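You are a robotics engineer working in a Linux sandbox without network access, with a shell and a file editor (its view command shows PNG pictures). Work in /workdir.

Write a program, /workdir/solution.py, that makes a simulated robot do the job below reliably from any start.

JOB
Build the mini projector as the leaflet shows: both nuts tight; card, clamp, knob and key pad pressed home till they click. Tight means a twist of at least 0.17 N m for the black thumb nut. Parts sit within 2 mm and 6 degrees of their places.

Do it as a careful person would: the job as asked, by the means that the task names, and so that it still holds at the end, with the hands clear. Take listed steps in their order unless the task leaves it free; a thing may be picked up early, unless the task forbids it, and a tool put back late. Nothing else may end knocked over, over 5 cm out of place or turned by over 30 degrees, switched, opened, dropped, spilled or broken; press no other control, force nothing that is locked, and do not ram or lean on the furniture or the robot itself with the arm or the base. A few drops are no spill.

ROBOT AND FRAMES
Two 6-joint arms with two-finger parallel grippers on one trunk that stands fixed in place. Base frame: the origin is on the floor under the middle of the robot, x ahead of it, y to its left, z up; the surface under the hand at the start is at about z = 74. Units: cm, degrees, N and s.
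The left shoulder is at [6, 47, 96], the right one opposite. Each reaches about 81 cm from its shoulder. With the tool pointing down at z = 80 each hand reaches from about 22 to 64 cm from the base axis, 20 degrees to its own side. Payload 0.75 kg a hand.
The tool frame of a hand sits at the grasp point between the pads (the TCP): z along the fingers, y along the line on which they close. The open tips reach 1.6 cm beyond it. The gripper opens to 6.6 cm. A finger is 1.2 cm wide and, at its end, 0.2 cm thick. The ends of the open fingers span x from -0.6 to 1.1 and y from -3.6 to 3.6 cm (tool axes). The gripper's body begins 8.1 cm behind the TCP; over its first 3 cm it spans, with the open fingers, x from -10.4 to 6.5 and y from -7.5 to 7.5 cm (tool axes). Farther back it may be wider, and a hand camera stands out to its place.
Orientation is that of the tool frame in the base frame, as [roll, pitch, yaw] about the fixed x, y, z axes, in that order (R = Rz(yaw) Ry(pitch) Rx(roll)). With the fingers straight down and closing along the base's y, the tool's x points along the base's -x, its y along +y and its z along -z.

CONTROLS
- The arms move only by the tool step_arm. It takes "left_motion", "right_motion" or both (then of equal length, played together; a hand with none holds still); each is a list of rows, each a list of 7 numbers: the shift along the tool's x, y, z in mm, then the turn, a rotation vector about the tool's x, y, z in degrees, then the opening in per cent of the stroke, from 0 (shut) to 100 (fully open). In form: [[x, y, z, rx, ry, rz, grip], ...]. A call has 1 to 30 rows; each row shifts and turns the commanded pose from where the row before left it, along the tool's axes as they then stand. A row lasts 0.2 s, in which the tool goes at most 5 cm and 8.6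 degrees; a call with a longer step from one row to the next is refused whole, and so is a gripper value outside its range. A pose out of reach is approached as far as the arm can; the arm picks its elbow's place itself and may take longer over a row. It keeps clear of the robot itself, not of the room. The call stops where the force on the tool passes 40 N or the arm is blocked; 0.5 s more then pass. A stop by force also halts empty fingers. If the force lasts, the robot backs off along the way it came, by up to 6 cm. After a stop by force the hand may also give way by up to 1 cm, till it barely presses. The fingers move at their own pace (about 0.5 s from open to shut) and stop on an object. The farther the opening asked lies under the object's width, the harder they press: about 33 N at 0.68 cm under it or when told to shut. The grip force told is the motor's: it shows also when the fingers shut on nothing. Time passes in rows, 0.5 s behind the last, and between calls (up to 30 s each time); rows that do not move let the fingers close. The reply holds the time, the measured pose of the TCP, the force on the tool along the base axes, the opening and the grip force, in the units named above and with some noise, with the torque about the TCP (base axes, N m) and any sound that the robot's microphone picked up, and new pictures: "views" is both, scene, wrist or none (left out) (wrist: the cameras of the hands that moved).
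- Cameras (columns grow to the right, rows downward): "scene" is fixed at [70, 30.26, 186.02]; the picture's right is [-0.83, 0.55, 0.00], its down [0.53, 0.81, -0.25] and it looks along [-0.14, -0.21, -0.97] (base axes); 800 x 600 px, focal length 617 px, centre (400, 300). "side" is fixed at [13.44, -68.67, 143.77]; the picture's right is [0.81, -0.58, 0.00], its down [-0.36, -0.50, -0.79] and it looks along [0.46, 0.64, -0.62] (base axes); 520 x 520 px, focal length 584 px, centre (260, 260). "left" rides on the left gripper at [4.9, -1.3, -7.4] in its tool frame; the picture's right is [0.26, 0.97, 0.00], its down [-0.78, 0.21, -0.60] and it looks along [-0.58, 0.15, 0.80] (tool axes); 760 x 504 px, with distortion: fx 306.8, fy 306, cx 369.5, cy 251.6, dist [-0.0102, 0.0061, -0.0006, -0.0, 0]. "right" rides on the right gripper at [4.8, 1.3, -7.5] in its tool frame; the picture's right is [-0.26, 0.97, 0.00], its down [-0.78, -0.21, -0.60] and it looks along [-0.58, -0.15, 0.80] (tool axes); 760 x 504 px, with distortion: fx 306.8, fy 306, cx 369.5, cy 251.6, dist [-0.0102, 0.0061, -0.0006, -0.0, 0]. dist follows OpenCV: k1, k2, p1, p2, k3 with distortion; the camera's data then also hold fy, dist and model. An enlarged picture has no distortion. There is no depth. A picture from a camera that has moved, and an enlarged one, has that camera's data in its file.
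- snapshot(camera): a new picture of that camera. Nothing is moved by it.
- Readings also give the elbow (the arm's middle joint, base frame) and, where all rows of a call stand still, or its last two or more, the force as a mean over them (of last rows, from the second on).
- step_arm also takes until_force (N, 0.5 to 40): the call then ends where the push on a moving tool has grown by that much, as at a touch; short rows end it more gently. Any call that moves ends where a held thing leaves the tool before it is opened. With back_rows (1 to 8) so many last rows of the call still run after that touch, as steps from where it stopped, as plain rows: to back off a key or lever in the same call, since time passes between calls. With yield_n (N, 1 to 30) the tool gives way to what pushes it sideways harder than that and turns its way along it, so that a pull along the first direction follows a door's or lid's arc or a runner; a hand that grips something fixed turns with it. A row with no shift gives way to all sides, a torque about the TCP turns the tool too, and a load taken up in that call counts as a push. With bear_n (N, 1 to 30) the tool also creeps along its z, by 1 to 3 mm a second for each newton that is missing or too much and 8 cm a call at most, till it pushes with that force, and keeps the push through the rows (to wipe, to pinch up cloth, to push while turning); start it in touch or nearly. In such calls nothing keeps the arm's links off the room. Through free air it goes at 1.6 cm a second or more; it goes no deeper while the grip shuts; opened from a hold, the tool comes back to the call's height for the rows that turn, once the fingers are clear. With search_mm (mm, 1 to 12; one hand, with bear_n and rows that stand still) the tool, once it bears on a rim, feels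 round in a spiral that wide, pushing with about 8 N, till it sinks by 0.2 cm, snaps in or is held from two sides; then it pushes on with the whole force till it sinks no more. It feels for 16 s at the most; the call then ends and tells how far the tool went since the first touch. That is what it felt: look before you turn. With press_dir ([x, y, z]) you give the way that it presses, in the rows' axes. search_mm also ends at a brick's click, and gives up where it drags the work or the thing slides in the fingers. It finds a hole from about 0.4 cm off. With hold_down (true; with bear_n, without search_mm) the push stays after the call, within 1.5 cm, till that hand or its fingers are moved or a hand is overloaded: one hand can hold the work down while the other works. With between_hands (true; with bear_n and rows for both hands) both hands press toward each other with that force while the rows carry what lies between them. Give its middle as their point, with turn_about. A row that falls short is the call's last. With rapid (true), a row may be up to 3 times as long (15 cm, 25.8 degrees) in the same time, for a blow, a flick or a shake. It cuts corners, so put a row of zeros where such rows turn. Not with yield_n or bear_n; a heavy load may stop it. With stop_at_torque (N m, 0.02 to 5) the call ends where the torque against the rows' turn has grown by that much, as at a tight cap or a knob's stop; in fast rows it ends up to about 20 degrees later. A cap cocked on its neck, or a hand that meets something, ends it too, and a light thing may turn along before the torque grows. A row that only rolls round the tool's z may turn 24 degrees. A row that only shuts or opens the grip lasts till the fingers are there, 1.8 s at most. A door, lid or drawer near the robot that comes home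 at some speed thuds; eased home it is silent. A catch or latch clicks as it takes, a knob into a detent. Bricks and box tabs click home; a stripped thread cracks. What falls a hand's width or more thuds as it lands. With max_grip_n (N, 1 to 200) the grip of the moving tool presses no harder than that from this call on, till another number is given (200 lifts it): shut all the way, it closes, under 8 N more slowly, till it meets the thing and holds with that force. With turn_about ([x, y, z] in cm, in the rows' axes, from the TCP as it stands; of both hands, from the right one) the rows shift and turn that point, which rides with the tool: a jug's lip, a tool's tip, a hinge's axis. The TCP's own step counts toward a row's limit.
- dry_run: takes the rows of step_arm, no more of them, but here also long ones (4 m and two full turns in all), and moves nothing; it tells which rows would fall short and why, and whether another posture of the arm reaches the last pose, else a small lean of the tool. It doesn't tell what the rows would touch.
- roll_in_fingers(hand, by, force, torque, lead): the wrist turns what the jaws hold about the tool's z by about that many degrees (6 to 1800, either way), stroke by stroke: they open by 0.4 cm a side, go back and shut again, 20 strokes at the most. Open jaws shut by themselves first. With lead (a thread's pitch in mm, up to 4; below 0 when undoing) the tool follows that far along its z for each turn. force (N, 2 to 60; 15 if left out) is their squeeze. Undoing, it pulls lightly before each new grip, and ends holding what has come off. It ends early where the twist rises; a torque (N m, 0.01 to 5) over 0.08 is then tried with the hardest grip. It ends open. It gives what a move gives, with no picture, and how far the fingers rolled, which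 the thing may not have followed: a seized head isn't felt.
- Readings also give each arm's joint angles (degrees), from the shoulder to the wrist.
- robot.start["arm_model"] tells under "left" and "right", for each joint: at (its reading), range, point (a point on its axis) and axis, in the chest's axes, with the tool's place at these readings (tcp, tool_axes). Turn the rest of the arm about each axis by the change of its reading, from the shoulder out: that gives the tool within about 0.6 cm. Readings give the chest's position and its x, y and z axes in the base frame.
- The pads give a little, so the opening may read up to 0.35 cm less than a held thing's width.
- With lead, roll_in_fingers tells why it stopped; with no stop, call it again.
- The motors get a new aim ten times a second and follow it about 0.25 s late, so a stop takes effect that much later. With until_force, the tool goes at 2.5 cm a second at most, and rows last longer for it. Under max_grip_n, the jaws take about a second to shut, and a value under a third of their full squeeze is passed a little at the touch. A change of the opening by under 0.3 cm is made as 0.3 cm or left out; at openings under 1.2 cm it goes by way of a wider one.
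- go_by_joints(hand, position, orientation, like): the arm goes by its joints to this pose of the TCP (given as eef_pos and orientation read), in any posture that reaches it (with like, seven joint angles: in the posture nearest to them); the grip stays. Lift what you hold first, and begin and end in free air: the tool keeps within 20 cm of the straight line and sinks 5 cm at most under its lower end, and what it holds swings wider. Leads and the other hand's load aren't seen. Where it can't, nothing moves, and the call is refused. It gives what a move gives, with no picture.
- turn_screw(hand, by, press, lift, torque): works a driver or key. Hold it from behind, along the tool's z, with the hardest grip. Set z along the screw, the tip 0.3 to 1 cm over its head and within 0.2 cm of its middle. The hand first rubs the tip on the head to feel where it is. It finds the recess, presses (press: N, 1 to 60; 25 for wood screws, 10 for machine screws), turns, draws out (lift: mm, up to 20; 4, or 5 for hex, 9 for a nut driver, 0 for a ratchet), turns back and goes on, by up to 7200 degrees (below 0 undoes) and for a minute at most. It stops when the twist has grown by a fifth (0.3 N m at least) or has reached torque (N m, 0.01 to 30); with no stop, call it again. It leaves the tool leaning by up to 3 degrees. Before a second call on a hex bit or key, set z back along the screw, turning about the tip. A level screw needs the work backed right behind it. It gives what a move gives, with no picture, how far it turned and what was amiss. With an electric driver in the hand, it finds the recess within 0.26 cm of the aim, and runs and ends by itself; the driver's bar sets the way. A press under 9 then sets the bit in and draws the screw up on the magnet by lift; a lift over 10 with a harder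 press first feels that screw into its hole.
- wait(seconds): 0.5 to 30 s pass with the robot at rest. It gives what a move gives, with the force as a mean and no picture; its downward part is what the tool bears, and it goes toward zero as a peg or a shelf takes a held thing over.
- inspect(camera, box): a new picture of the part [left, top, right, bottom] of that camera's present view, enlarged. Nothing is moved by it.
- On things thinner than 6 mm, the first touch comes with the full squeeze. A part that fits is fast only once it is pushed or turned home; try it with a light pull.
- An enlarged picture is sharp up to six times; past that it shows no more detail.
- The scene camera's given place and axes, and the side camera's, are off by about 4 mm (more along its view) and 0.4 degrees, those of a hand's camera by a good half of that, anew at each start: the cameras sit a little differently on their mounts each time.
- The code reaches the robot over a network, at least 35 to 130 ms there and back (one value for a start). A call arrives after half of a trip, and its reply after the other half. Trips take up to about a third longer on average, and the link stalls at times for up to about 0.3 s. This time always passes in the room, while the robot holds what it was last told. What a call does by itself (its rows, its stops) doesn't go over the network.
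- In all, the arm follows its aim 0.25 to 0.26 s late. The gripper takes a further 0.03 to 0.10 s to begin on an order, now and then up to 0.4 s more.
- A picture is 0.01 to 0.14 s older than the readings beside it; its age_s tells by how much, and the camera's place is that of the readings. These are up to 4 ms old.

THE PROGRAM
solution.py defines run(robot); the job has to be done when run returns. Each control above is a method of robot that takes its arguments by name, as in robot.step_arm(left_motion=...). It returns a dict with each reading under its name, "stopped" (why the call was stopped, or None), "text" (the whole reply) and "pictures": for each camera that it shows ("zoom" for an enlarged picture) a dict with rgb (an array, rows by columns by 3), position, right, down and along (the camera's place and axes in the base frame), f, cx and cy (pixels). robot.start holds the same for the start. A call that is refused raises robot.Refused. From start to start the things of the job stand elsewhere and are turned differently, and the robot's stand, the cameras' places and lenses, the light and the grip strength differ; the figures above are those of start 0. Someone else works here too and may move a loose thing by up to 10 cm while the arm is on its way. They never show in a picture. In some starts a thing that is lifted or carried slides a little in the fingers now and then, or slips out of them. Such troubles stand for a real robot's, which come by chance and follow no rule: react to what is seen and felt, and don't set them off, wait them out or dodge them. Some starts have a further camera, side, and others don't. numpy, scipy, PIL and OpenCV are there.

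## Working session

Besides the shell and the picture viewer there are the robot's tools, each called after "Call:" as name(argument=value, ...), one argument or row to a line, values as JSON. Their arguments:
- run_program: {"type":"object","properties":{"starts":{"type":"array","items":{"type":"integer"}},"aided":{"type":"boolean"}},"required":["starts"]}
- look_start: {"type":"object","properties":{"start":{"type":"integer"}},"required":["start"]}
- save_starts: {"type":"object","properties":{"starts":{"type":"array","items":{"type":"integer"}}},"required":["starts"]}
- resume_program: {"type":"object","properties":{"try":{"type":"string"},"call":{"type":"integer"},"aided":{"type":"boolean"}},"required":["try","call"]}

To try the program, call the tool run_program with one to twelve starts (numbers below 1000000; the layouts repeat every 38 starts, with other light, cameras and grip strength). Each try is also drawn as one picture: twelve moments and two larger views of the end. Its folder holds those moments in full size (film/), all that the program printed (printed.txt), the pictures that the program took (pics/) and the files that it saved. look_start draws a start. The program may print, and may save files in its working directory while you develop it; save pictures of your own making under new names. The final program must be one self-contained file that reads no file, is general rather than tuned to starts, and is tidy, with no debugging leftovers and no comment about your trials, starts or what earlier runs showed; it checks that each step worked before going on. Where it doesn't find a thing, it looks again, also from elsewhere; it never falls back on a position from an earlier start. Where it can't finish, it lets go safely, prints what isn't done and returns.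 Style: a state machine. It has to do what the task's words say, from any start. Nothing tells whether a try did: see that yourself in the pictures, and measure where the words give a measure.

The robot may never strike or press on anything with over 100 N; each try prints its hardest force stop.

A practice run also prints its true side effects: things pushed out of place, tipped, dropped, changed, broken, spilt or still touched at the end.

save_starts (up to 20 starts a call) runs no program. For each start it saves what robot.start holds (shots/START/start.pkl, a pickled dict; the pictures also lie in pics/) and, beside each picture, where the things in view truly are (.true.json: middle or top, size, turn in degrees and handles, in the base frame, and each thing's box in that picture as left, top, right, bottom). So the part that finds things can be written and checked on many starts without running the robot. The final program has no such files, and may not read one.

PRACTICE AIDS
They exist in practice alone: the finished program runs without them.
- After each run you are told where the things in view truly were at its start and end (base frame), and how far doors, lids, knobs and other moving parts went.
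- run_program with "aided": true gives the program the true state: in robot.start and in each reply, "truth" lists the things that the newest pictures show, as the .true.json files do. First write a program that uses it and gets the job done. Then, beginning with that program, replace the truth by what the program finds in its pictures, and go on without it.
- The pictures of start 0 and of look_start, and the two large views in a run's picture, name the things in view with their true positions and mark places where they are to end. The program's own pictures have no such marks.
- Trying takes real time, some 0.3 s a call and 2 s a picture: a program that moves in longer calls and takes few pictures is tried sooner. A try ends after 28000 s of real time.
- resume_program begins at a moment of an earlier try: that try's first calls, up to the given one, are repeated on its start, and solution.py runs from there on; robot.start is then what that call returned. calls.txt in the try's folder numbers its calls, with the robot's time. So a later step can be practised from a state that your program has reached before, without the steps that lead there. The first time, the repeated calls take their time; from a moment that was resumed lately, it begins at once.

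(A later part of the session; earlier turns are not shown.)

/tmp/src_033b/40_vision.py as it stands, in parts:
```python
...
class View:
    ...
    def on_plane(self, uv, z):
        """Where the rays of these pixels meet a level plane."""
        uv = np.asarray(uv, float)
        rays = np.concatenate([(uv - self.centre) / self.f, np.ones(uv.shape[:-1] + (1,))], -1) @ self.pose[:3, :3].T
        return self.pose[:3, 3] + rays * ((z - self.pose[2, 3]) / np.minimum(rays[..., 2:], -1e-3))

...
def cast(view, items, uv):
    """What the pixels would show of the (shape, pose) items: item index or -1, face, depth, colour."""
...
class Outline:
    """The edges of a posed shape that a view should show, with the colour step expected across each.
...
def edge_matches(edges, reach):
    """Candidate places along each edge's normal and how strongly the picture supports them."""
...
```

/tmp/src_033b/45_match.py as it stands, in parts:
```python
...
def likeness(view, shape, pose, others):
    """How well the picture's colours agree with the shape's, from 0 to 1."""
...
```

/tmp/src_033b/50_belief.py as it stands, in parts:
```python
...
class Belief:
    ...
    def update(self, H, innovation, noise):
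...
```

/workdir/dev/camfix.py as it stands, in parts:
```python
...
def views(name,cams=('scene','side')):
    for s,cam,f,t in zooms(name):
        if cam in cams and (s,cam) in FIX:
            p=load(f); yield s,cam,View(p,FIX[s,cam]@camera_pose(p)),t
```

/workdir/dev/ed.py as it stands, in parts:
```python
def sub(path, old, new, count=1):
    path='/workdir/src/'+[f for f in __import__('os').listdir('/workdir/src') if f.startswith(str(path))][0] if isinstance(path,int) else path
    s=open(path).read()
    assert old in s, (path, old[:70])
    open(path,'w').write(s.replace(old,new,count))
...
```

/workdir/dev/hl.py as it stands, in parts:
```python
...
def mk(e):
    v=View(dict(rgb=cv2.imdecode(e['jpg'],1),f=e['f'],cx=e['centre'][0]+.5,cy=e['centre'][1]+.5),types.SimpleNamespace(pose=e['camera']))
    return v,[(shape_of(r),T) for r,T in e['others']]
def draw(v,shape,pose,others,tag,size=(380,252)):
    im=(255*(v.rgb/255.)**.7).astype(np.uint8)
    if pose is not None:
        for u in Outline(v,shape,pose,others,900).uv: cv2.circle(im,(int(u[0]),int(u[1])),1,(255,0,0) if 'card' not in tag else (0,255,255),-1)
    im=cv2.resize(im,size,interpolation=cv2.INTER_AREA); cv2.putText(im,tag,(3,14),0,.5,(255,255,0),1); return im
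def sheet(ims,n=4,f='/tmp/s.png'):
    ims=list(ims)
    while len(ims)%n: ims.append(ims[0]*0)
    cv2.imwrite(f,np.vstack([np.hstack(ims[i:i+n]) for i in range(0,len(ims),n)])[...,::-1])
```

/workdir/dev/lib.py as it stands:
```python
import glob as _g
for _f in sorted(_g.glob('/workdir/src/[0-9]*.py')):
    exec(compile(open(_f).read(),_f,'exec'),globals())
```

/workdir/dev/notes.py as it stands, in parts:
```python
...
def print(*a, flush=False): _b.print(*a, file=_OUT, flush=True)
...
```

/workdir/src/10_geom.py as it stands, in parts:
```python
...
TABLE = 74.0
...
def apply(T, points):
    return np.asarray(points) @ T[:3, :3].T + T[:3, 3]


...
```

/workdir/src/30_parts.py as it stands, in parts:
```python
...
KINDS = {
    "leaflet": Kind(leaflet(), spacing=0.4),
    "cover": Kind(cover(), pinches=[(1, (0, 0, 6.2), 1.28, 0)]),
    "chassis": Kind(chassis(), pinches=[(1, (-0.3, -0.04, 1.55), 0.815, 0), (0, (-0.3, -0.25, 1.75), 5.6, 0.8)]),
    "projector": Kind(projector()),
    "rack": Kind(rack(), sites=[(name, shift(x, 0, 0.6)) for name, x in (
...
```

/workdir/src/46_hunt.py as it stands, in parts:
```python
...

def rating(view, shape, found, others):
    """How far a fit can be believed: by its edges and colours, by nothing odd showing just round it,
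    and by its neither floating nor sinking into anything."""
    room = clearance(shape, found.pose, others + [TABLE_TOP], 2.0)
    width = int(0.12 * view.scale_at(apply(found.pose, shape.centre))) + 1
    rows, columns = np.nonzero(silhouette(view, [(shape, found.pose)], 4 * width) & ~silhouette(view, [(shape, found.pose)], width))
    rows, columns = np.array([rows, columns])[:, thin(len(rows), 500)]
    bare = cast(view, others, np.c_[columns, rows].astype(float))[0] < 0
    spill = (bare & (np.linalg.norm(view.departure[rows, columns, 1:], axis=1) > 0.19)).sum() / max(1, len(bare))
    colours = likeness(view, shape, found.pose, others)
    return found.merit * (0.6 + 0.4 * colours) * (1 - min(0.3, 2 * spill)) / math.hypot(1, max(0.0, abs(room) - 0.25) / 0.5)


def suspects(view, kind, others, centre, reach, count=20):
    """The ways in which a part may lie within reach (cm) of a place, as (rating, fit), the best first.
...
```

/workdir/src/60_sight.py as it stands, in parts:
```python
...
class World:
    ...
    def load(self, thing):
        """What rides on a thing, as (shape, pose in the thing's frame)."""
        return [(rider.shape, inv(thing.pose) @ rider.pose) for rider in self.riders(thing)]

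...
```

```bash
cd /workdir; cat dev/t_neg.py; cat dev/hl.py; cat dev/t_hunt.py; cat dev/notes.py; cat dev/hooks.py; ls runs | tail -30; ls data
```

```text
from hl import *
out=[]; rng=np.random.default_rng(int(sys.argv[1])); names=[n for n,k in KINDS.items() if k.pinches and not k.large]
for f in sorted(glob.glob('/workdir/runs/033_start*/views.pkl'))[int(sys.argv[1])::2]:
    V=pickle.load(open(f,'rb')); V=[v for v in V if v['name'] in('chassis','rack','projector') and v['merit']>.4 and v['f']>700]
    for e in rng.choice(V,8):
        v,o=mk(e); o=o+[(KINDS[e['name']].shape,e['fit'])]+[(KINDS[n].shape,e['fit']@T) for n,T in e['riders']]
        n=rng.choice(names); c=v.on_plane(v.size/2,TABLE+2); S=suspects(v,KINDS[n],o,c,5)
        out.append((S[0][0] if S else 0,n,e['name']))
print(' '.join('%s/%s %.2f;'%(n,h[:2],r) for r,n,h in sorted(out,reverse=True)[:16]),len(out))
# harness: saved hand views as View objects
from lib import *
import pickle,types,time,sys,glob
TN = dict(chassis='chassis', lamp='lamp', funnel='funnel', fan='fan', board='board', speaker='speaker', lens='projector lens', card='card', clamp='clamp', nut='nut', mirror='mirror')
TN.update({'white plate': 'grooved', 'orange plate': 'orange', 'blue plate': 'blue'})
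def shape_of(r): return jaws(float(r[1])) if isinstance(r,tuple) else KINDS[r].shape if r in KINDS else globals()[r]
def mk(e):
    v=View(dict(rgb=cv2.imdecode(e['jpg'],1),f=e['f'],cx=e['centre'][0]+.5,cy=e['centre'][1]+.5),types.SimpleNamespace(pose=e['camera']))
    return v,[(shape_of(r),T) for r,T in e['others']]
def draw(v,shape,pose,others,tag,size=(380,252)):
    im=(255*(v.rgb/255.)**.7).astype(np.uint8)
    if pose is not None:
        for u in Outline(v,shape,pose,others,900).uv: cv2.circle(im,(int(u[0]),int(u[1])),1,(255,0,0) if 'card' not in tag else (0,255,255),-1)
    im=cv2.resize(im,size,interpolation=cv2.INTER_AREA); cv2.putText(im,tag,(3,14),0,.5,(255,255,0),1); return im
def sheet(ims,n=4,f='/tmp/s.png'):
    ims=list(ims)
    while len(ims)%n: ims.append(ims[0]*0)
    cv2.imwrite(f,np.vstack([np.hstack(ims[i:i+n]) for i in range(0,len(ims),n)])[...,::-1])
from hl import *
P=pickle.load(open('/workdir/data/pairs.pkl','rb')); sel=eval(sys.argv[1]); R={}; M=[]
def err(kind,T,t):
    tilt=math.acos(np.clip(T[2,2],-1,1))/DEG; d=abs(tilt-t['tilt'])
    if kind.twins is HALF_TURN and kind not in (KINDS['card'],KINDS['speaker'],KINDS['clamp']): d=min(d,abs(180-tilt-t['tilt']))
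    if kind is KINDS['fan']: d=abs(abs(T[2,0])-(t['centre'][2]<74.8))*90*(t['tilt']%90==0)
    return np.linalg.norm(apply(T,kind.shape.centre)-t['centre']),0 if kind is KINDS['lens'] else d
t0=time.time()
for i in sel:
    run,a,b,t=P[i]; kind=KINDS[a['name']]; shape=kind.shape; looks=[mk(a),mk(b)]; c=apply(a['pose'],shape.centre); c[2]=TABLE+1.5
    c=looks[0][0].on_plane(looks[0][0].size/2,TABLE+1.5); res=[]
    for L in (looks,looks[::-1]):
        S=suspects(L[0][0],kind,L[0][1],c,4.5)
        res+=[cross_check(looks,shape,f) for k,(r,f) in enumerate(S[:4])]
    res=distinct(kind,res); R[i]=res; M.append((res[0][0],1-(res[1][0] if len(res)>1 else 0)/res[0][0],a['name']))
    e=err(kind,res[0][1].pose,t) if res else (9,9); old=err(kind,b['fit'],t)
    good=[(round(x[0],2),k) for k,x in enumerate(res) if err(kind,x[1].pose,t)[0]<1.05 and err(kind,x[1].pose,t)[1]<15]
    if e[0]>1.05 or e[1]>15 or res[0][0]<.27 or len(sys.argv)>2: print(i,run[4:],a['name'],'z%.1f t%d'%(t['centre'][2],t['tilt']),'best %.2f err %.1f %.0f'%(res[0][0] if res else 0,*e),'old %.1f %.0f'%old,'good',good[:2],flush=True)
pickle.dump({i:[(x[0],x[1].pose) for x in r] for i,r in R.items()},open('/tmp/hunt%d.pkl'%(list(sel)[0]%2),'wb')); print('999 close:',[(n,'%.2f'%m) for r,m,n in M if m<.22]); print('%.1f s each'%((time.time()-t0)/len(R)))


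import pickle, io, os, time as _t, traceback
_N = [0]; _J = [None]; _SERVO = []; _T0 = _t.process_time(); _LOG = []; _VIEWS = []; _CALLS = [0]; _TRUTH = [[]]
_TN = dict(chassis='chassis', lamp='lamp', funnel='funnel', fan='fan', board='board', speaker='speaker', lens='projector lens', cover='cover', card='card', clamp='clamp', nut='nut', mirror='mirror', knob='knob', keypad='key', projector='#')
_TN.update({'white plate': 'grooved', 'orange plate': 'orange', 'blue plate': 'blue'})
import builtins as _b
_OUT = open('log.txt', 'w')
def print(*a, flush=False): _b.print(*a, file=_OUT, flush=True)
def _f(v, n=2): return '[' + ' '.join('%.*f' % (n, x) for x in np.ravel(v)) + ']'
def _opt(name, default=None): return globals().get('DEV_' + name, default)
class _Proxy:
    def __init__(s, robot, start=None): s._r = robot; s.start = start or robot.start; s.Refused = robot.Refused
    def __getattr__(s, name):
        f = getattr(s._r, name)
        def call(**k):
            r = f(**k); _CALLS[0] += 1
            if 'truth' in r and r.get('pictures'): _TRUTH[0] = r['truth']; _moved(r['truth'])
            if name not in ('inspect', 'snapshot'):
                _LOG.append((_CALLS[0], name, k, {a: b for a, b in r.items() if a not in ('pictures', 'truth')}))
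                extra = [l for l in r['text'].split('\n') if not l.startswith(('left_', 'right_', 'clock', 'chest', 'left joints', 'right joints', 'stops so far'))]
                if extra and name != 'go_by_joints': print('   TEXT c%d' % _CALLS[0], ' | '.join(extra)[:500])
            return r
        return call
def _true(t):
    c = [np.array(x['centre']) for x in _TRUTH[0] if _TN.get(t.name, '#') in x['name']]
    return min(c, key=lambda p: np.linalg.norm(p - t.centre)) if c else None
def _ref(s):
    for n, k in KINDS.items():
        if k.shape is s: return n
    for n in ('PALM', 'PLATFORM', 'UPPER_LINK', 'FORE_LINK'):
        if globals()[n] is s: return n
    return ('jaws', round(2 * np.abs(s.solids[0].points[:, 1]).min(), 2))
def _shot(tag, view, shape, pose):
    _N[0] += 1
    im = (255 * (view.rgb / 255.) ** 0.7).astype(np.uint8); w = _J[0].world
    others = [(s, T) for s, T in w.occluders(view) if s is not shape or gap(T, pose)[0] > 1.5]
    for u in Outline(view, shape, pose, others, 900).uv: cv2.circle(im, (int(round(u[0])), int(round(u[1]))), 1, (255, 0, 0) if 'card' not in tag else (0, 255, 255), -1)
    cv2.putText(im, '%d %s' % (_N[0], tag), (5, 22), 0, 0.8, (255, 255, 0), 2)
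    cv2.imwrite('o%03d.jpg' % _N[0], im[..., ::-1]); return _N[0]
class _P(pickle.Pickler):
    def persistent_id(s, o):
        if isinstance(o, _Proxy): return ('robot',)
        if isinstance(o, type) and globals().get(o.__name__) is o: return ('g', o.__name__)
        if isinstance(o, Kind): return ('k', [n for n, k in KINDS.items() if k is o][0])
        if isinstance(o, Shape) and _ref(o) in KINDS: return ('s', _ref(o))
        if isinstance(o, Step): return ('t', [i for i, x in enumerate(LEAFLET_STEPS) if x is o][0])
def _load(path, proxy):
    class U(pickle.Unpickler):
        def persistent_load(s, p): return {'robot': lambda: proxy, 'g': lambda: globals()[p[1]], 'k': lambda: KINDS[p[1]], 's': lambda: KINDS[p[1]].shape, 't': lambda: LEAFLET_STEPS[p[1]]}[p[0]]()
    return U(open(path, 'rb')).load()
def _flush():
    pickle.dump(_LOG, open('log.pkl', 'wb')); pickle.dump(_VIEWS, open('views.pkl', 'wb'))
def _keep(n, t, v, F):
    if _opt('VIEWS'):
        w = _J[0].world; same = [x for x in _VIEWS if x['id'] == id(v) and x['call'] == _CALLS[0]]
        _VIEWS.append(dict(n=n, id=id(v), call=_CALLS[0], jpg=same[0]['jpg'] if same else cv2.imencode('.jpg', v.rgb, [1, 94, cv2.IMWRITE_JPEG_SAMPLING_FACTOR, 0x111111])[1], f=v.f, centre=v.centre, camera=v.pose, name=t.name, pose=t.pose,
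                       parent=type(t.parent).__name__, doubt=w.doubt(v.camera, t, t.shape), fit=F.pose, merit=F.merit, truth=_TRUTH[0], others=[(_ref(s), T) for s, T in w.occluders(v, t)], riders=[(x.name, inv(t.pose) @ x.pose) for x in w.riders(t)]))
_LAST = {}
def _moved(truth):
    job = _J[0]
    for x in truth:
        c = np.array(x['centre']); old = _LAST.setdefault(x['name'], [])
        if old and min(np.linalg.norm(c - o) for o in old) > 0.45 and not (job and job.holding and _TN.get(job.thing.name, '#') in x['name']):
            print('   TRUTH c%d %s %s -> %s tilt %s yaw %s' % (_CALLS[0], x['name'], _f(min(old, key=lambda o: np.linalg.norm(c - o)), 1), _f(c, 1), x.get('tilt'), x.get('yaw')))
    for name in {x['name'] for x in truth}:
        if not (job and job.holding and _TN.get(job.thing.name, '#') in name): _LAST[name] = [np.array(x['centre']) for x in truth if x['name'] == name] + (_LAST[name][:3] if 'groov' in name else [])
def note(kind, *a):
    if kind != 'servo' and _SERVO: print('   servo', ' '.join(_SERVO)); _SERVO.clear()
    if kind == 'state':
        job = _J[0] = a[0]
        print('%s t=%.0f cpu=%.0f c%d' % (a[1].upper(), max(x.reply['clock'] for x in job.arms.values()), _t.process_time() - _T0, _CALLS[0]), flush=True)
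        if a[1] == 'choose' and _opt('SAVE'):
            st = job.robot.start; st = dict(st, pictures={k: dict(v, rgb=np.broadcast_to(np.uint8(0), v['rgb'].shape)) for k, v in st['pictures'].items()})
            for v in st['pictures'].values(): v['shape'] = v.pop('rgb').shape
            for x in job.arms.values(): x.reply = {k: v for k, v in x.reply.items() if k != 'pictures'}
            _P(open('s%d.pkl' % _CALLS[0], 'wb')).dump((job, st, _CALLS[0]))
        if a[1] == 'choose': _flush()
        if job.troubles > _opt('TROUBLES', 99) or _CALLS[0] > _opt('CALLS', 1600) or (job.steps and job.steps[0].name == _opt('UNTIL')): raise SystemExit
    elif kind == 'measure':
        t, v, F = a; d = offset(t.shape, t.pose, F.pose); w = _J[0].world; tr = _true(t)
        n = _shot('%s %.2f' % (t.name, F.merit), v, t.shape, F.pose)
        print('   see #%d %s %.2f d=%s %s' % (n, t.name, F.merit, _f(d[:3] * 10, 1), _f(d[3:] / DEG, 1)), '' if tr is None else 'err ' + _f(10 * (apply(F.pose, t.shape.centre) - tr), 0))
        _keep(n, t, v, F)
    elif kind == 'rivals':
        t, v, R = a; tr = [x for x in _TRUTH[0] if _TN.get(t.name, '#') in x['name']]; tr = min(tr, key=lambda x: np.linalg.norm(np.array(x['centre']) - t.centre), default={})
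        n = _shot('%s rivals' % t.name, v, t.shape, R[0][1].pose if R else t.pose); _keep(n, t, v, R[0][1] if R else Fit(t.pose))
        if _VIEWS: _VIEWS[-1]['rivals'] = [(m, f.pose) for m, f in R]
        print('   RIVALS #%d %s' % (n, t.name), ' '.join('r%d:%.2f' % (t.kind.rest_near(f.pose)[0], m) for m, f in R), '| tilt %.0f true' % (math.acos(np.clip(R[0][1].pose[2, 2], -1, 1)) / DEG if R else -1), tr.get('tilt'), tr.get('centre'))
    elif kind == 'fingers': print('   fingers %.2f' % a[2].merit, _f(to_twist(inv(a[0].pose) @ a[2].pose)[:3]))
    elif kind == 'enter': print('   enter %s %.2f' % (a[0], a[3]), _f(a[2].pose[:2, 3], 1), round(heading(a[2].pose)))
    elif kind == 'bench': print('   bench %.1f -> %.1f' % a)
    elif kind == 'servo': _SERVO.append(_f(a[1] * 10, 1))
    elif kind == 'plan':
        print('   plan', a[0].thing.name, ' + '.join('%s w%.1f%s lean%.0f->(%.0f,%.0f)%.0f' % (l.hand, l.grip.width, '~' if l.grip.span > l.grip.width else '', math.acos(min(1, -(a[0].thing.pose @ l.grip.pose)[2, 2])) / DEG, *l.goal[:2, 3], math.acos(min(1, -(l.goal @ l.grip.pose)[2, 2])) / DEG) for l in a[1]))
    elif kind == 'grip': print('   grip %.2f of %.2f f=%s' % (a[0].arm.opening, a[0].leg.grip.width, a[0].arm.reply[a[0].arm.hand + '_gripper_force']))
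    elif kind == 'descend': print('   DOWN h %.2f of %.2f xy%s F%s %s' % (a[1], a[2], _f(a[3][:2] * 10, 1), _f(a[0].arm.force, 0), 'RIM' if a[1] > a[2] - 0.25 else ''))
    elif kind == 'rock': print('   ROCK%d h %.2f -> %.2f xy%s F%s %s' % (a[1], a[2], a[0].height(), _f(a[0].arm.miss(a[0].goal(), a[0].thing.local[:3, 3])[:2] * 10, 1), _f(a[0].arm.force, 0), 'CLICK' if 'snap' in a[0].arm.heard else ''))
    elif kind == 'audit':
        print('   audit %s %d of %d' % (a[0].name, a[1], a[2]))
    elif kind == 'stroke': x = a[0].arm; print('   stroke %.2f twist %.2f z %.2f q6 %.0f open %.2f f %s F%s' % (a[1], x.twist, x.pose[2, 3], x.joints.read[5], x.opening, x.reply[x.hand + '_gripper_force'], _f(x.force, 0)), _f(apply(inv(x.pose) @ a[0].host.pose, a[0].step.seat[:3, 3])), (a[2] or '')[30:70])
    elif kind == 'press': print('   press %d h %.2f F%s %s' % (a[1], a[2], _f(a[0].arm.force, 0), 'CLICK' if 'snap' in a[0].arm.heard else ''))
    elif kind == 'verify':
        t, v, snug, loose, e = a; n = _shot('%s %.2f' % (t.name, loose.merit), v, t.shape, loose.pose); _keep(n, t, v, loose)
        print('   VERIFY #%d %s snug %.2f loose %.2f %s %s' % (n, t.name, snug.merit, loose.merit, _f(e[:3] * 10, 1), _f(e[3:] / DEG, 1)))
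    elif kind == 'seated':
        t = a[0].thing; c = [x for x in _TRUTH[0] if 'chassis' in x['name']]; tr = _true(t)
        if c and tr is not None:
            C = shift(*c[0]['centre'][:2], TABLE) @ turn(2, c[0]['yaw']); e = apply(inv(C), tr) - apply(inv(a[0].chassis.pose), t.centre)
            print('   SEATED %s %s%s' % (t.name, _f(e * 10, 1), ' OFF' if np.abs(e).max() > 0.2 else ''))
    elif kind != 'guess': print('   ' + kind, *[_f(x) if isinstance(x, np.ndarray) else '%.2f' % x if isinstance(x, float) else x for x in a])
def run(robot):
    proxy = _Proxy(robot)
    try:
        if _opt('RESUME'):
            job, proxy.start, _CALLS[0] = _load('/workdir/runs/' + _opt('RESUME'), proxy)
            for v in proxy.start['pictures'].values(): v['rgb'] = np.zeros(v['shape'], np.uint8)
            for t in job.world.things: t.__dict__.setdefault('sought', False); t.__dict__.setdefault('doubtful', False)
            job.__dict__.setdefault('turned', None); job.world.__dict__.setdefault('phantoms', [])
            job.survey = lambda: (job.__dict__.pop('survey'), job.choose)[1]; job.survey.__name__ = 'resumed'
        else: job = Job(proxy)
        if _opt('ONLY'): job.steps = [s for s in job.steps if s.name in _opt('ONLY')]
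        if _opt('HOOK'): _opt('HOOK')(job)
        job.run()
    except SystemExit: print('dev stop')
    except Exception: print(traceback.format_exc()[-900:])
    finally: _flush()

def drop_hook(names, patience=7):
    def hook(job):
        rng = np.random.default_rng(int(job.robot.start['left_eef_pos'][0] * 100)); S = dict(armed=False, done=set(), since=0, left=len(job.steps))
        play0, carry0, choose0 = Arm.play, Job.carry, Job.choose
        def play(arm, rows, **o):
            if S['armed']:
                S['armed'] = False; rows = rows[:30]; k = int(rng.integers(0, max(1, len(rows) - 1)))
                rows = [list(r) for r in rows[:k + 2]]
                for r in rows[k:]: r[6] = min(100, r[6] + 45)
                play0(arm, rows); print('   DROPPED %s row %d at %s' % (job.thing.name, k, _f(job.thing.centre, 0)))
                arm.aim, arm.adrift = forward(arm.hand, arm.joints.read), True
                job.world.forget(job.thing); arm.grip = min(6.6, arm.grip + 2.5)
                raise Trouble('the held thing left the tool (test)')
            return play0(arm, rows, **o)
        def carry(j):
            if j.step and j.thing.name in names and len(j.steps) not in S['done']:
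                S['done'].add(len(j.steps)); S['armed'] = True
            return carry0(j)
        def choose(j):
            if S['left'] != len(j.steps): S['left'], S['since'] = len(j.steps), j.troubles
            if j.steps and j.troubles - S['since'] > patience and not j.holding:
                name = j.steps.pop(0).name; print('GAVE UP ' + name); j.turned = None
                if name == 'board': j.steps = [s for s in j.steps if s.name != 'card']
                if name == 'cover': j.steps = []
                lost = [t for t in j.world.things if t.name == name and not t.seated]
                t = min(lost, key=lambda t: t.known); t.seated, t.doubtful, t.sought = True, False, False
                S['left'], S['since'] = len(j.steps), j.troubles
            return choose0(j)
        Arm.play, Job.carry, Job.choose = play, carry, choose
    return hook
SMALL = ('board', 'speaker', 'card', 'funnel', 'lamp', 'orange plate', 'white plate', 'blue plate', 'fan', 'mirror', 'lens', 'clamp', 'nut', 'keypad', 'knob')
032_start18
032_start19
032_start21
032_start22
032_start23
032_start24
032_start26
032_start27
032_start28
033_start13
033_start23
033_start27
033_start29
033_start30
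033_start31
033_start32
033_start33
033_start34
033_start35
033_start36
033_start37
034_start23
035_start0
035_start14
035_start18
035_start2
035_start21
035_start26
035_start5
035_start9
cal.pkl
cal_start1
cal_start22
cal_start23
chassis_ba.pkl
close_start3
grip_start0
leaf
noise.pkl
pairs.pkl
rest0.pkl
rest1.pkl
rest10.pkl
rest11.pkl
rest12.pkl
rest13.pkl
rest14.pkl
rest15.pkl
rest16.pkl
rest17.pkl
rest18.pkl
rest19.pkl
rest2.pkl
rest20.pkl
rest21.pkl
rest22.pkl
rest23.pkl
rest24.pkl
rest25.pkl
rest26.pkl
rest27.pkl
rest28.pkl
rest29.pkl
rest3.pkl
rest30.pkl
rest31.pkl
rest32.pkl
rest33.pkl
rest34.pkl
rest35.pkl
rest36.pkl
rest37.pkl
rest4.pkl
rest5.pkl
rest6.pkl
rest7.pkl
rest8.pkl
rest9.pkl
src_022
survey_start1
survey_start21
survey_start26
survey_start3
survey_start31
survey_start7
sweep1
v
zoom_start0
zoom_start12
zoom_start21
zoom_start22
zoom_start3
zoom_start9
```

```bash
cd /workdir/dev; export OMP_NUM_THREADS=1 OPENBLAS_NUM_THREADS=1; cat > v_neg.py <<'E'
from hl import *
ims=[]; out=[]; rng=np.random.default_rng(int(sys.argv[1])); names=[n for n,k in KINDS.items() if k.pinches and not k.large]
for f in sorted(glob.glob('/workdir/runs/033_start*/views.pkl'))[int(sys.argv[1])::2]:
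    V=pickle.load(open(f,'rb')); V=[v for v in V if v['name'] in('rack',) and v['merit']>.4 and v['f']>700]
    for e in rng.choice(V,3):
        v,o=mk(e); o=o+[(KINDS[e['name']].shape,e['fit'])]+[(KINDS[n].shape,e['fit']@T) for n,T in e['riders']]
        n=rng.choice(['white plate','orange plate','keypad','nut','blue plate','fan']); c=v.on_plane(v.size/2,TABLE+2); S=suspects(v,KINDS[n],o,c,5)
        if S: out.append((S[0][0],draw(v,KINDS[n].shape,S[0][1].pose,o,'%s %.2f m%.2f l%.2f'%(n,S[0][0],S[0][1].merit,likeness(v,KINDS[n].shape,S[0][1].pose,o)))))
out.sort(key=lambda x:-x[0]); sheet([x[1] for x in out[:8]],4,'/tmp/s%s.png'%sys.argv[1])
E
time (python v_neg.py 0 & python v_neg.py 1; wait); python -c "
import cv2,numpy as np
cv2.imwrite('/tmp/s.png',np.vstack([cv2.imread('/tmp/s%d.png'%i) for i in (0,1)]))"
```

```text
real	0m39.267s
user	1m15.052s
sys	0m0.853s
```

View /tmp/s.png

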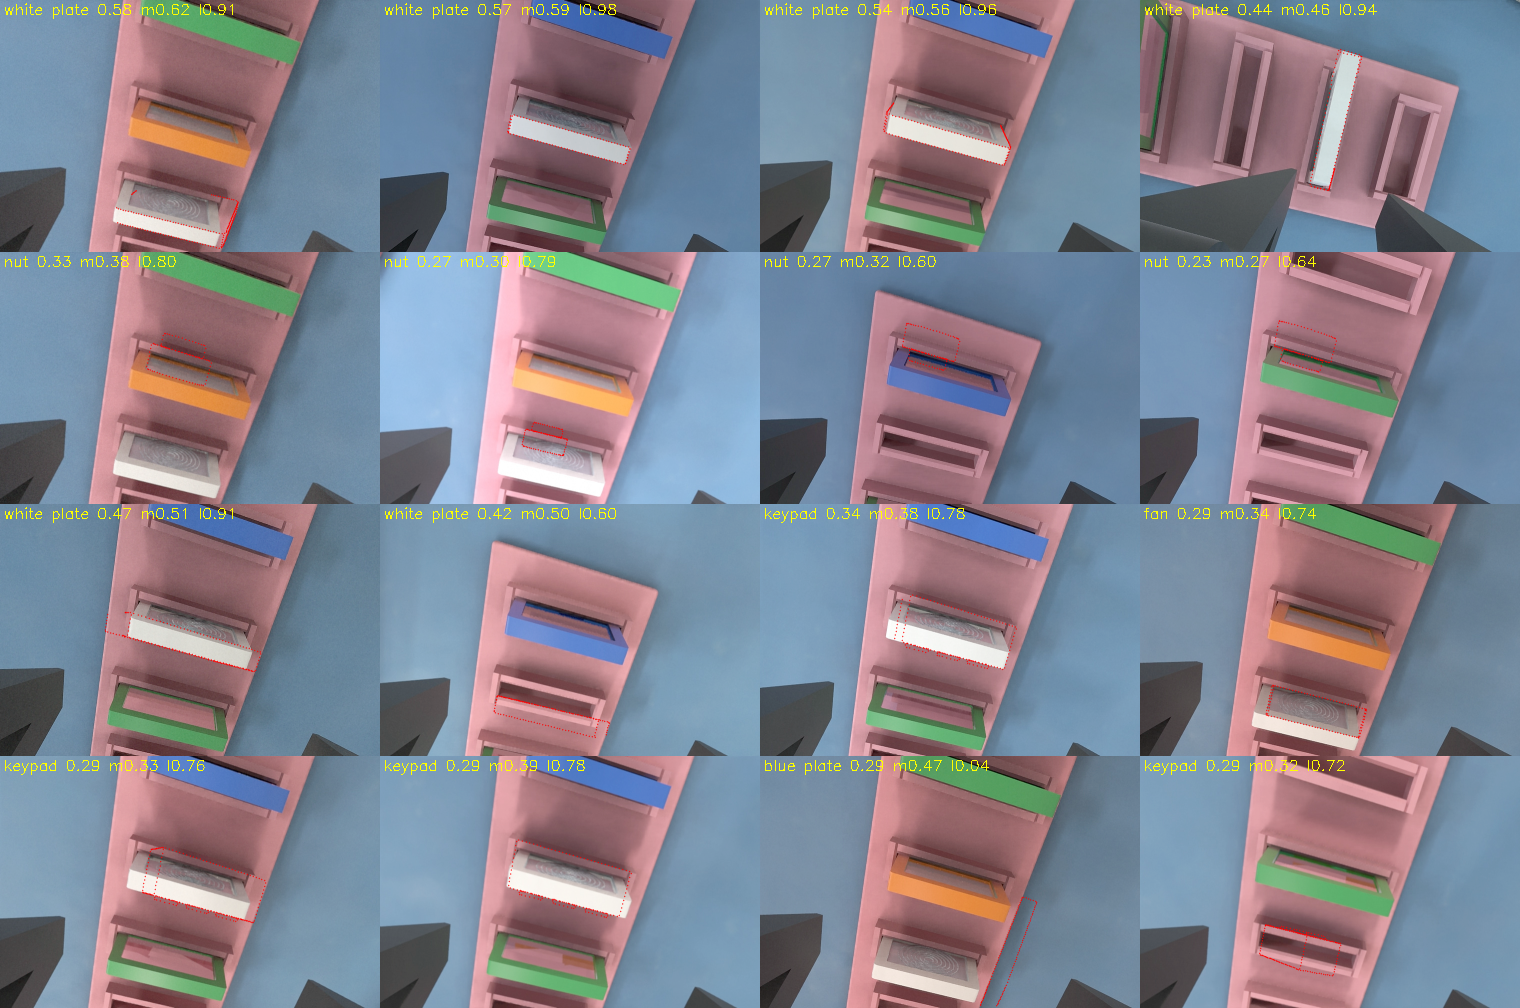

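```bash
cd /workdir/dev; export OMP_NUM_THREADS=1 OPENBLAS_NUM_THREADS=1; cat ed.py lib.py; cat > /tmp/e.py <<'E'
from ed import *
sub(46,'''def rating(view, shape, found, others):
    """How far a fit can be believed: by its edges and colours, by nothing odd showing just round it,
    and by its neither floating nor sinking into anything."""
''','''def novelty(view, shape, pose, others):
    """The share of a shape's edges in the picture that the other things would not show without it."""
    edges = Outline(view, shape, pose, others, 300)
    if len(edges.uv) < 8:
        return 0.0
    shown = edges.weight * edge_matches(edges, 2.0)[1].max(1)
    across = (1.0 + 0.07 * edges.scale[:, None]) * edges.normal
    owner, face, _, _ = cast(view, others, np.vstack([edges.uv - across, edges.uv + across]))
    return shown @ np.equal(*(10000 * owner + face).reshape(2, -1)) / (shown.sum() + 1e-6)


def rating(view, shape, found, others):
    """How far a fit can be believed: by its own edges and colours, by nothing odd showing just round it,
    and by its neither floating nor sinking into anything."""
''')
E
python /tmp/e.py
cat > t_nov.py <<'E'
from hl import *
k=int(sys.argv[1]); out=[]
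H={}
for j in (0,1):
    try: H.update(pickle.load(open('/tmp/hunt%d.pkl'%j,'rb')))
    except Exception as e: print(e)
P=pickle.load(open('/workdir/data/pairs.pkl','rb'))
if k==0:
  for i,r in H.items():
    run,a,b,t=P[i]; kind=KINDS[a['name']]; v,o=mk(b)
    if r and np.linalg.norm(apply(r[0][1],kind.shape.centre)-t['centre'])<1: out.append((novelty(v,kind.shape,r[0][1],o),r[0][0],a['name']))
  out.sort(); print(len(out),' '.join('%s n%.2f r%.2f;'%(n,a,b) for a,b,n in out[:25]))
else:
  rng=np.random.default_rng(0); names=[n for n,k in KINDS.items() if k.pinches and not k.large]
  for f in sorted(glob.glob('/workdir/runs/033_start*/views.pkl')):
    V=pickle.load(open(f,'rb')); V=[v for v in V if v['name'] in('chassis','rack','projector') and v['merit']>.4 and v['f']>700]
    for e in rng.choice(V,5):
        v,o=mk(e); o=o+[(KINDS[e['name']].shape,e['fit'])]+[(KINDS[n].shape,e['fit']@T) for n,T in e['riders']]
        n=rng.choice(names); c=v.on_plane(v.size/2,TABLE+2); S=suspects(v,KINDS[n],o,c,5)
        out+=[(r,novelty(v,KINDS[n].shape,F.pose,o),n,e['name']) for r,F in S[:2]]
  print(' '.join('%s/%s r%.2f n%.2f;'%(n,h[:2],r,x) for r,x,n,h in sorted(out,reverse=True)[:24]),len(out))
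E
ls /tmp/hunt*; time (python t_nov.py 0 & python t_nov.py 1; wait)
```

```text
def sub(path, old, new, count=1):
    path='/workdir/src/'+[f for f in __import__('os').listdir('/workdir/src') if f.startswith(str(path))][0] if isinstance(path,int) else path
    s=open(path).read()
    assert old in s, (path, old[:70])
    open(path,'w').write(s.replace(old,new,count))
def between(path, start, end, new):
    path='/workdir/src/'+[f for f in __import__('os').listdir('/workdir/src') if f.startswith(str(path))][0] if isinstance(path,int) else path
    s=open(path).read()
    a=s.index(start); b=s.index(end,a+1) if end else len(s)
    open(path,'w').write(s[:a]+new+s[b:])
import glob as _g
for _f in sorted(_g.glob('/workdir/src/[0-9]*.py')):
    exec(compile(open(_f).read(),_f,'exec'),globals())
/tmp/hunt0.pkl
/tmp/hunt1.pklTraceback (most recent call last):
  File "/tmp/e.py", line 1, in <module>
    from ed import *
ModuleNotFoundError: No module named 'ed'
Traceback (most recent call last):
  File "/workdir/dev/t_nov.py", line 11, in <module>
    if r and np.linalg.norm(apply(r[0][1],kind.shape.centre)-t['centre'])<1: out.append((novelty(v,kind.shape,r[0][1],o),r[0][0],a['name']))
                                                                                         ^^^^^^^
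NameError: name 'novelty' is not defined
Traceback (most recent call last):
  File "/workdir/dev/t_nov.py", line 20, in <module>
    out+=[(r,novelty(v,KINDS[n].shape,F.pose,o),n,e['name']) for r,F in S[:2]]
             ^^^^^^^
NameError: name 'novelty' is not defined

real	0m5.387s
user	0m6.385s
sys	0m0.294s
```

```bash
cd /workdir/dev; export OMP_NUM_THREADS=1 OPENBLAS_NUM_THREADS=1; PYTHONPATH=. python /tmp/e.py; time (python t_nov.py 0 & python t_nov.py 1; wait)
```

```text
140 white plate n0.25 r0.53; card n0.72 r0.46; white plate n0.82 r0.67; blue plate n0.85 r0.44; orange plate n0.89 r0.54; speaker n0.92 r0.23; white plate n0.92 r0.65; lamp n0.93 r0.64; white plate n0.94 r0.68; mirror n0.95 r0.51; orange plate n0.95 r0.52; fan n0.95 r0.45; lamp n0.97 r0.47; lamp n0.97 r0.44; lens n0.98 r0.37; board n0.98 r0.47; white plate n1.00 r0.53; fan n1.00 r0.20; speaker n1.00 r0.33; speaker n1.00 r0.33; fan n1.00 r0.35; blue plate n1.00 r0.44; mirror n1.00 r0.44; board n1.00 r0.50; clamp n1.00 r0.52;
speaker/ch r0.43 n0.02; keypad/ra r0.43 n0.02; orange plate/ra r0.42 n0.00; fan/ra r0.41 n0.01; fan/ra r0.41 n0.01; blue plate/ra r0.41 n0.00; board/ra r0.40 n0.02; orange plate/ra r0.39 n0.00; blue plate/ra r0.39 n0.00; white plate/ra r0.37 n0.00; board/ra r0.36 n0.01; card/ra r0.36 n0.00; keypad/ra r0.35 n0.00; mirror/ra r0.34 n0.00; mirror/ra r0.34 n0.00; keypad/ra r0.33 n0.00; fan/ra r0.31 n0.01; fan/ra r0.31 n0.01; funnel/ra r0.31 n0.00; speaker/ch r0.30 n0.02; orange plate/ra r0.29 n0.01; funnel/ra r0.29 n0.00; keypad/ra r0.29 n0.01; speaker/ra r0.27 n0.02; 93
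real	2m9.552s
user	2m15.079s
sys	0m2.096s
```

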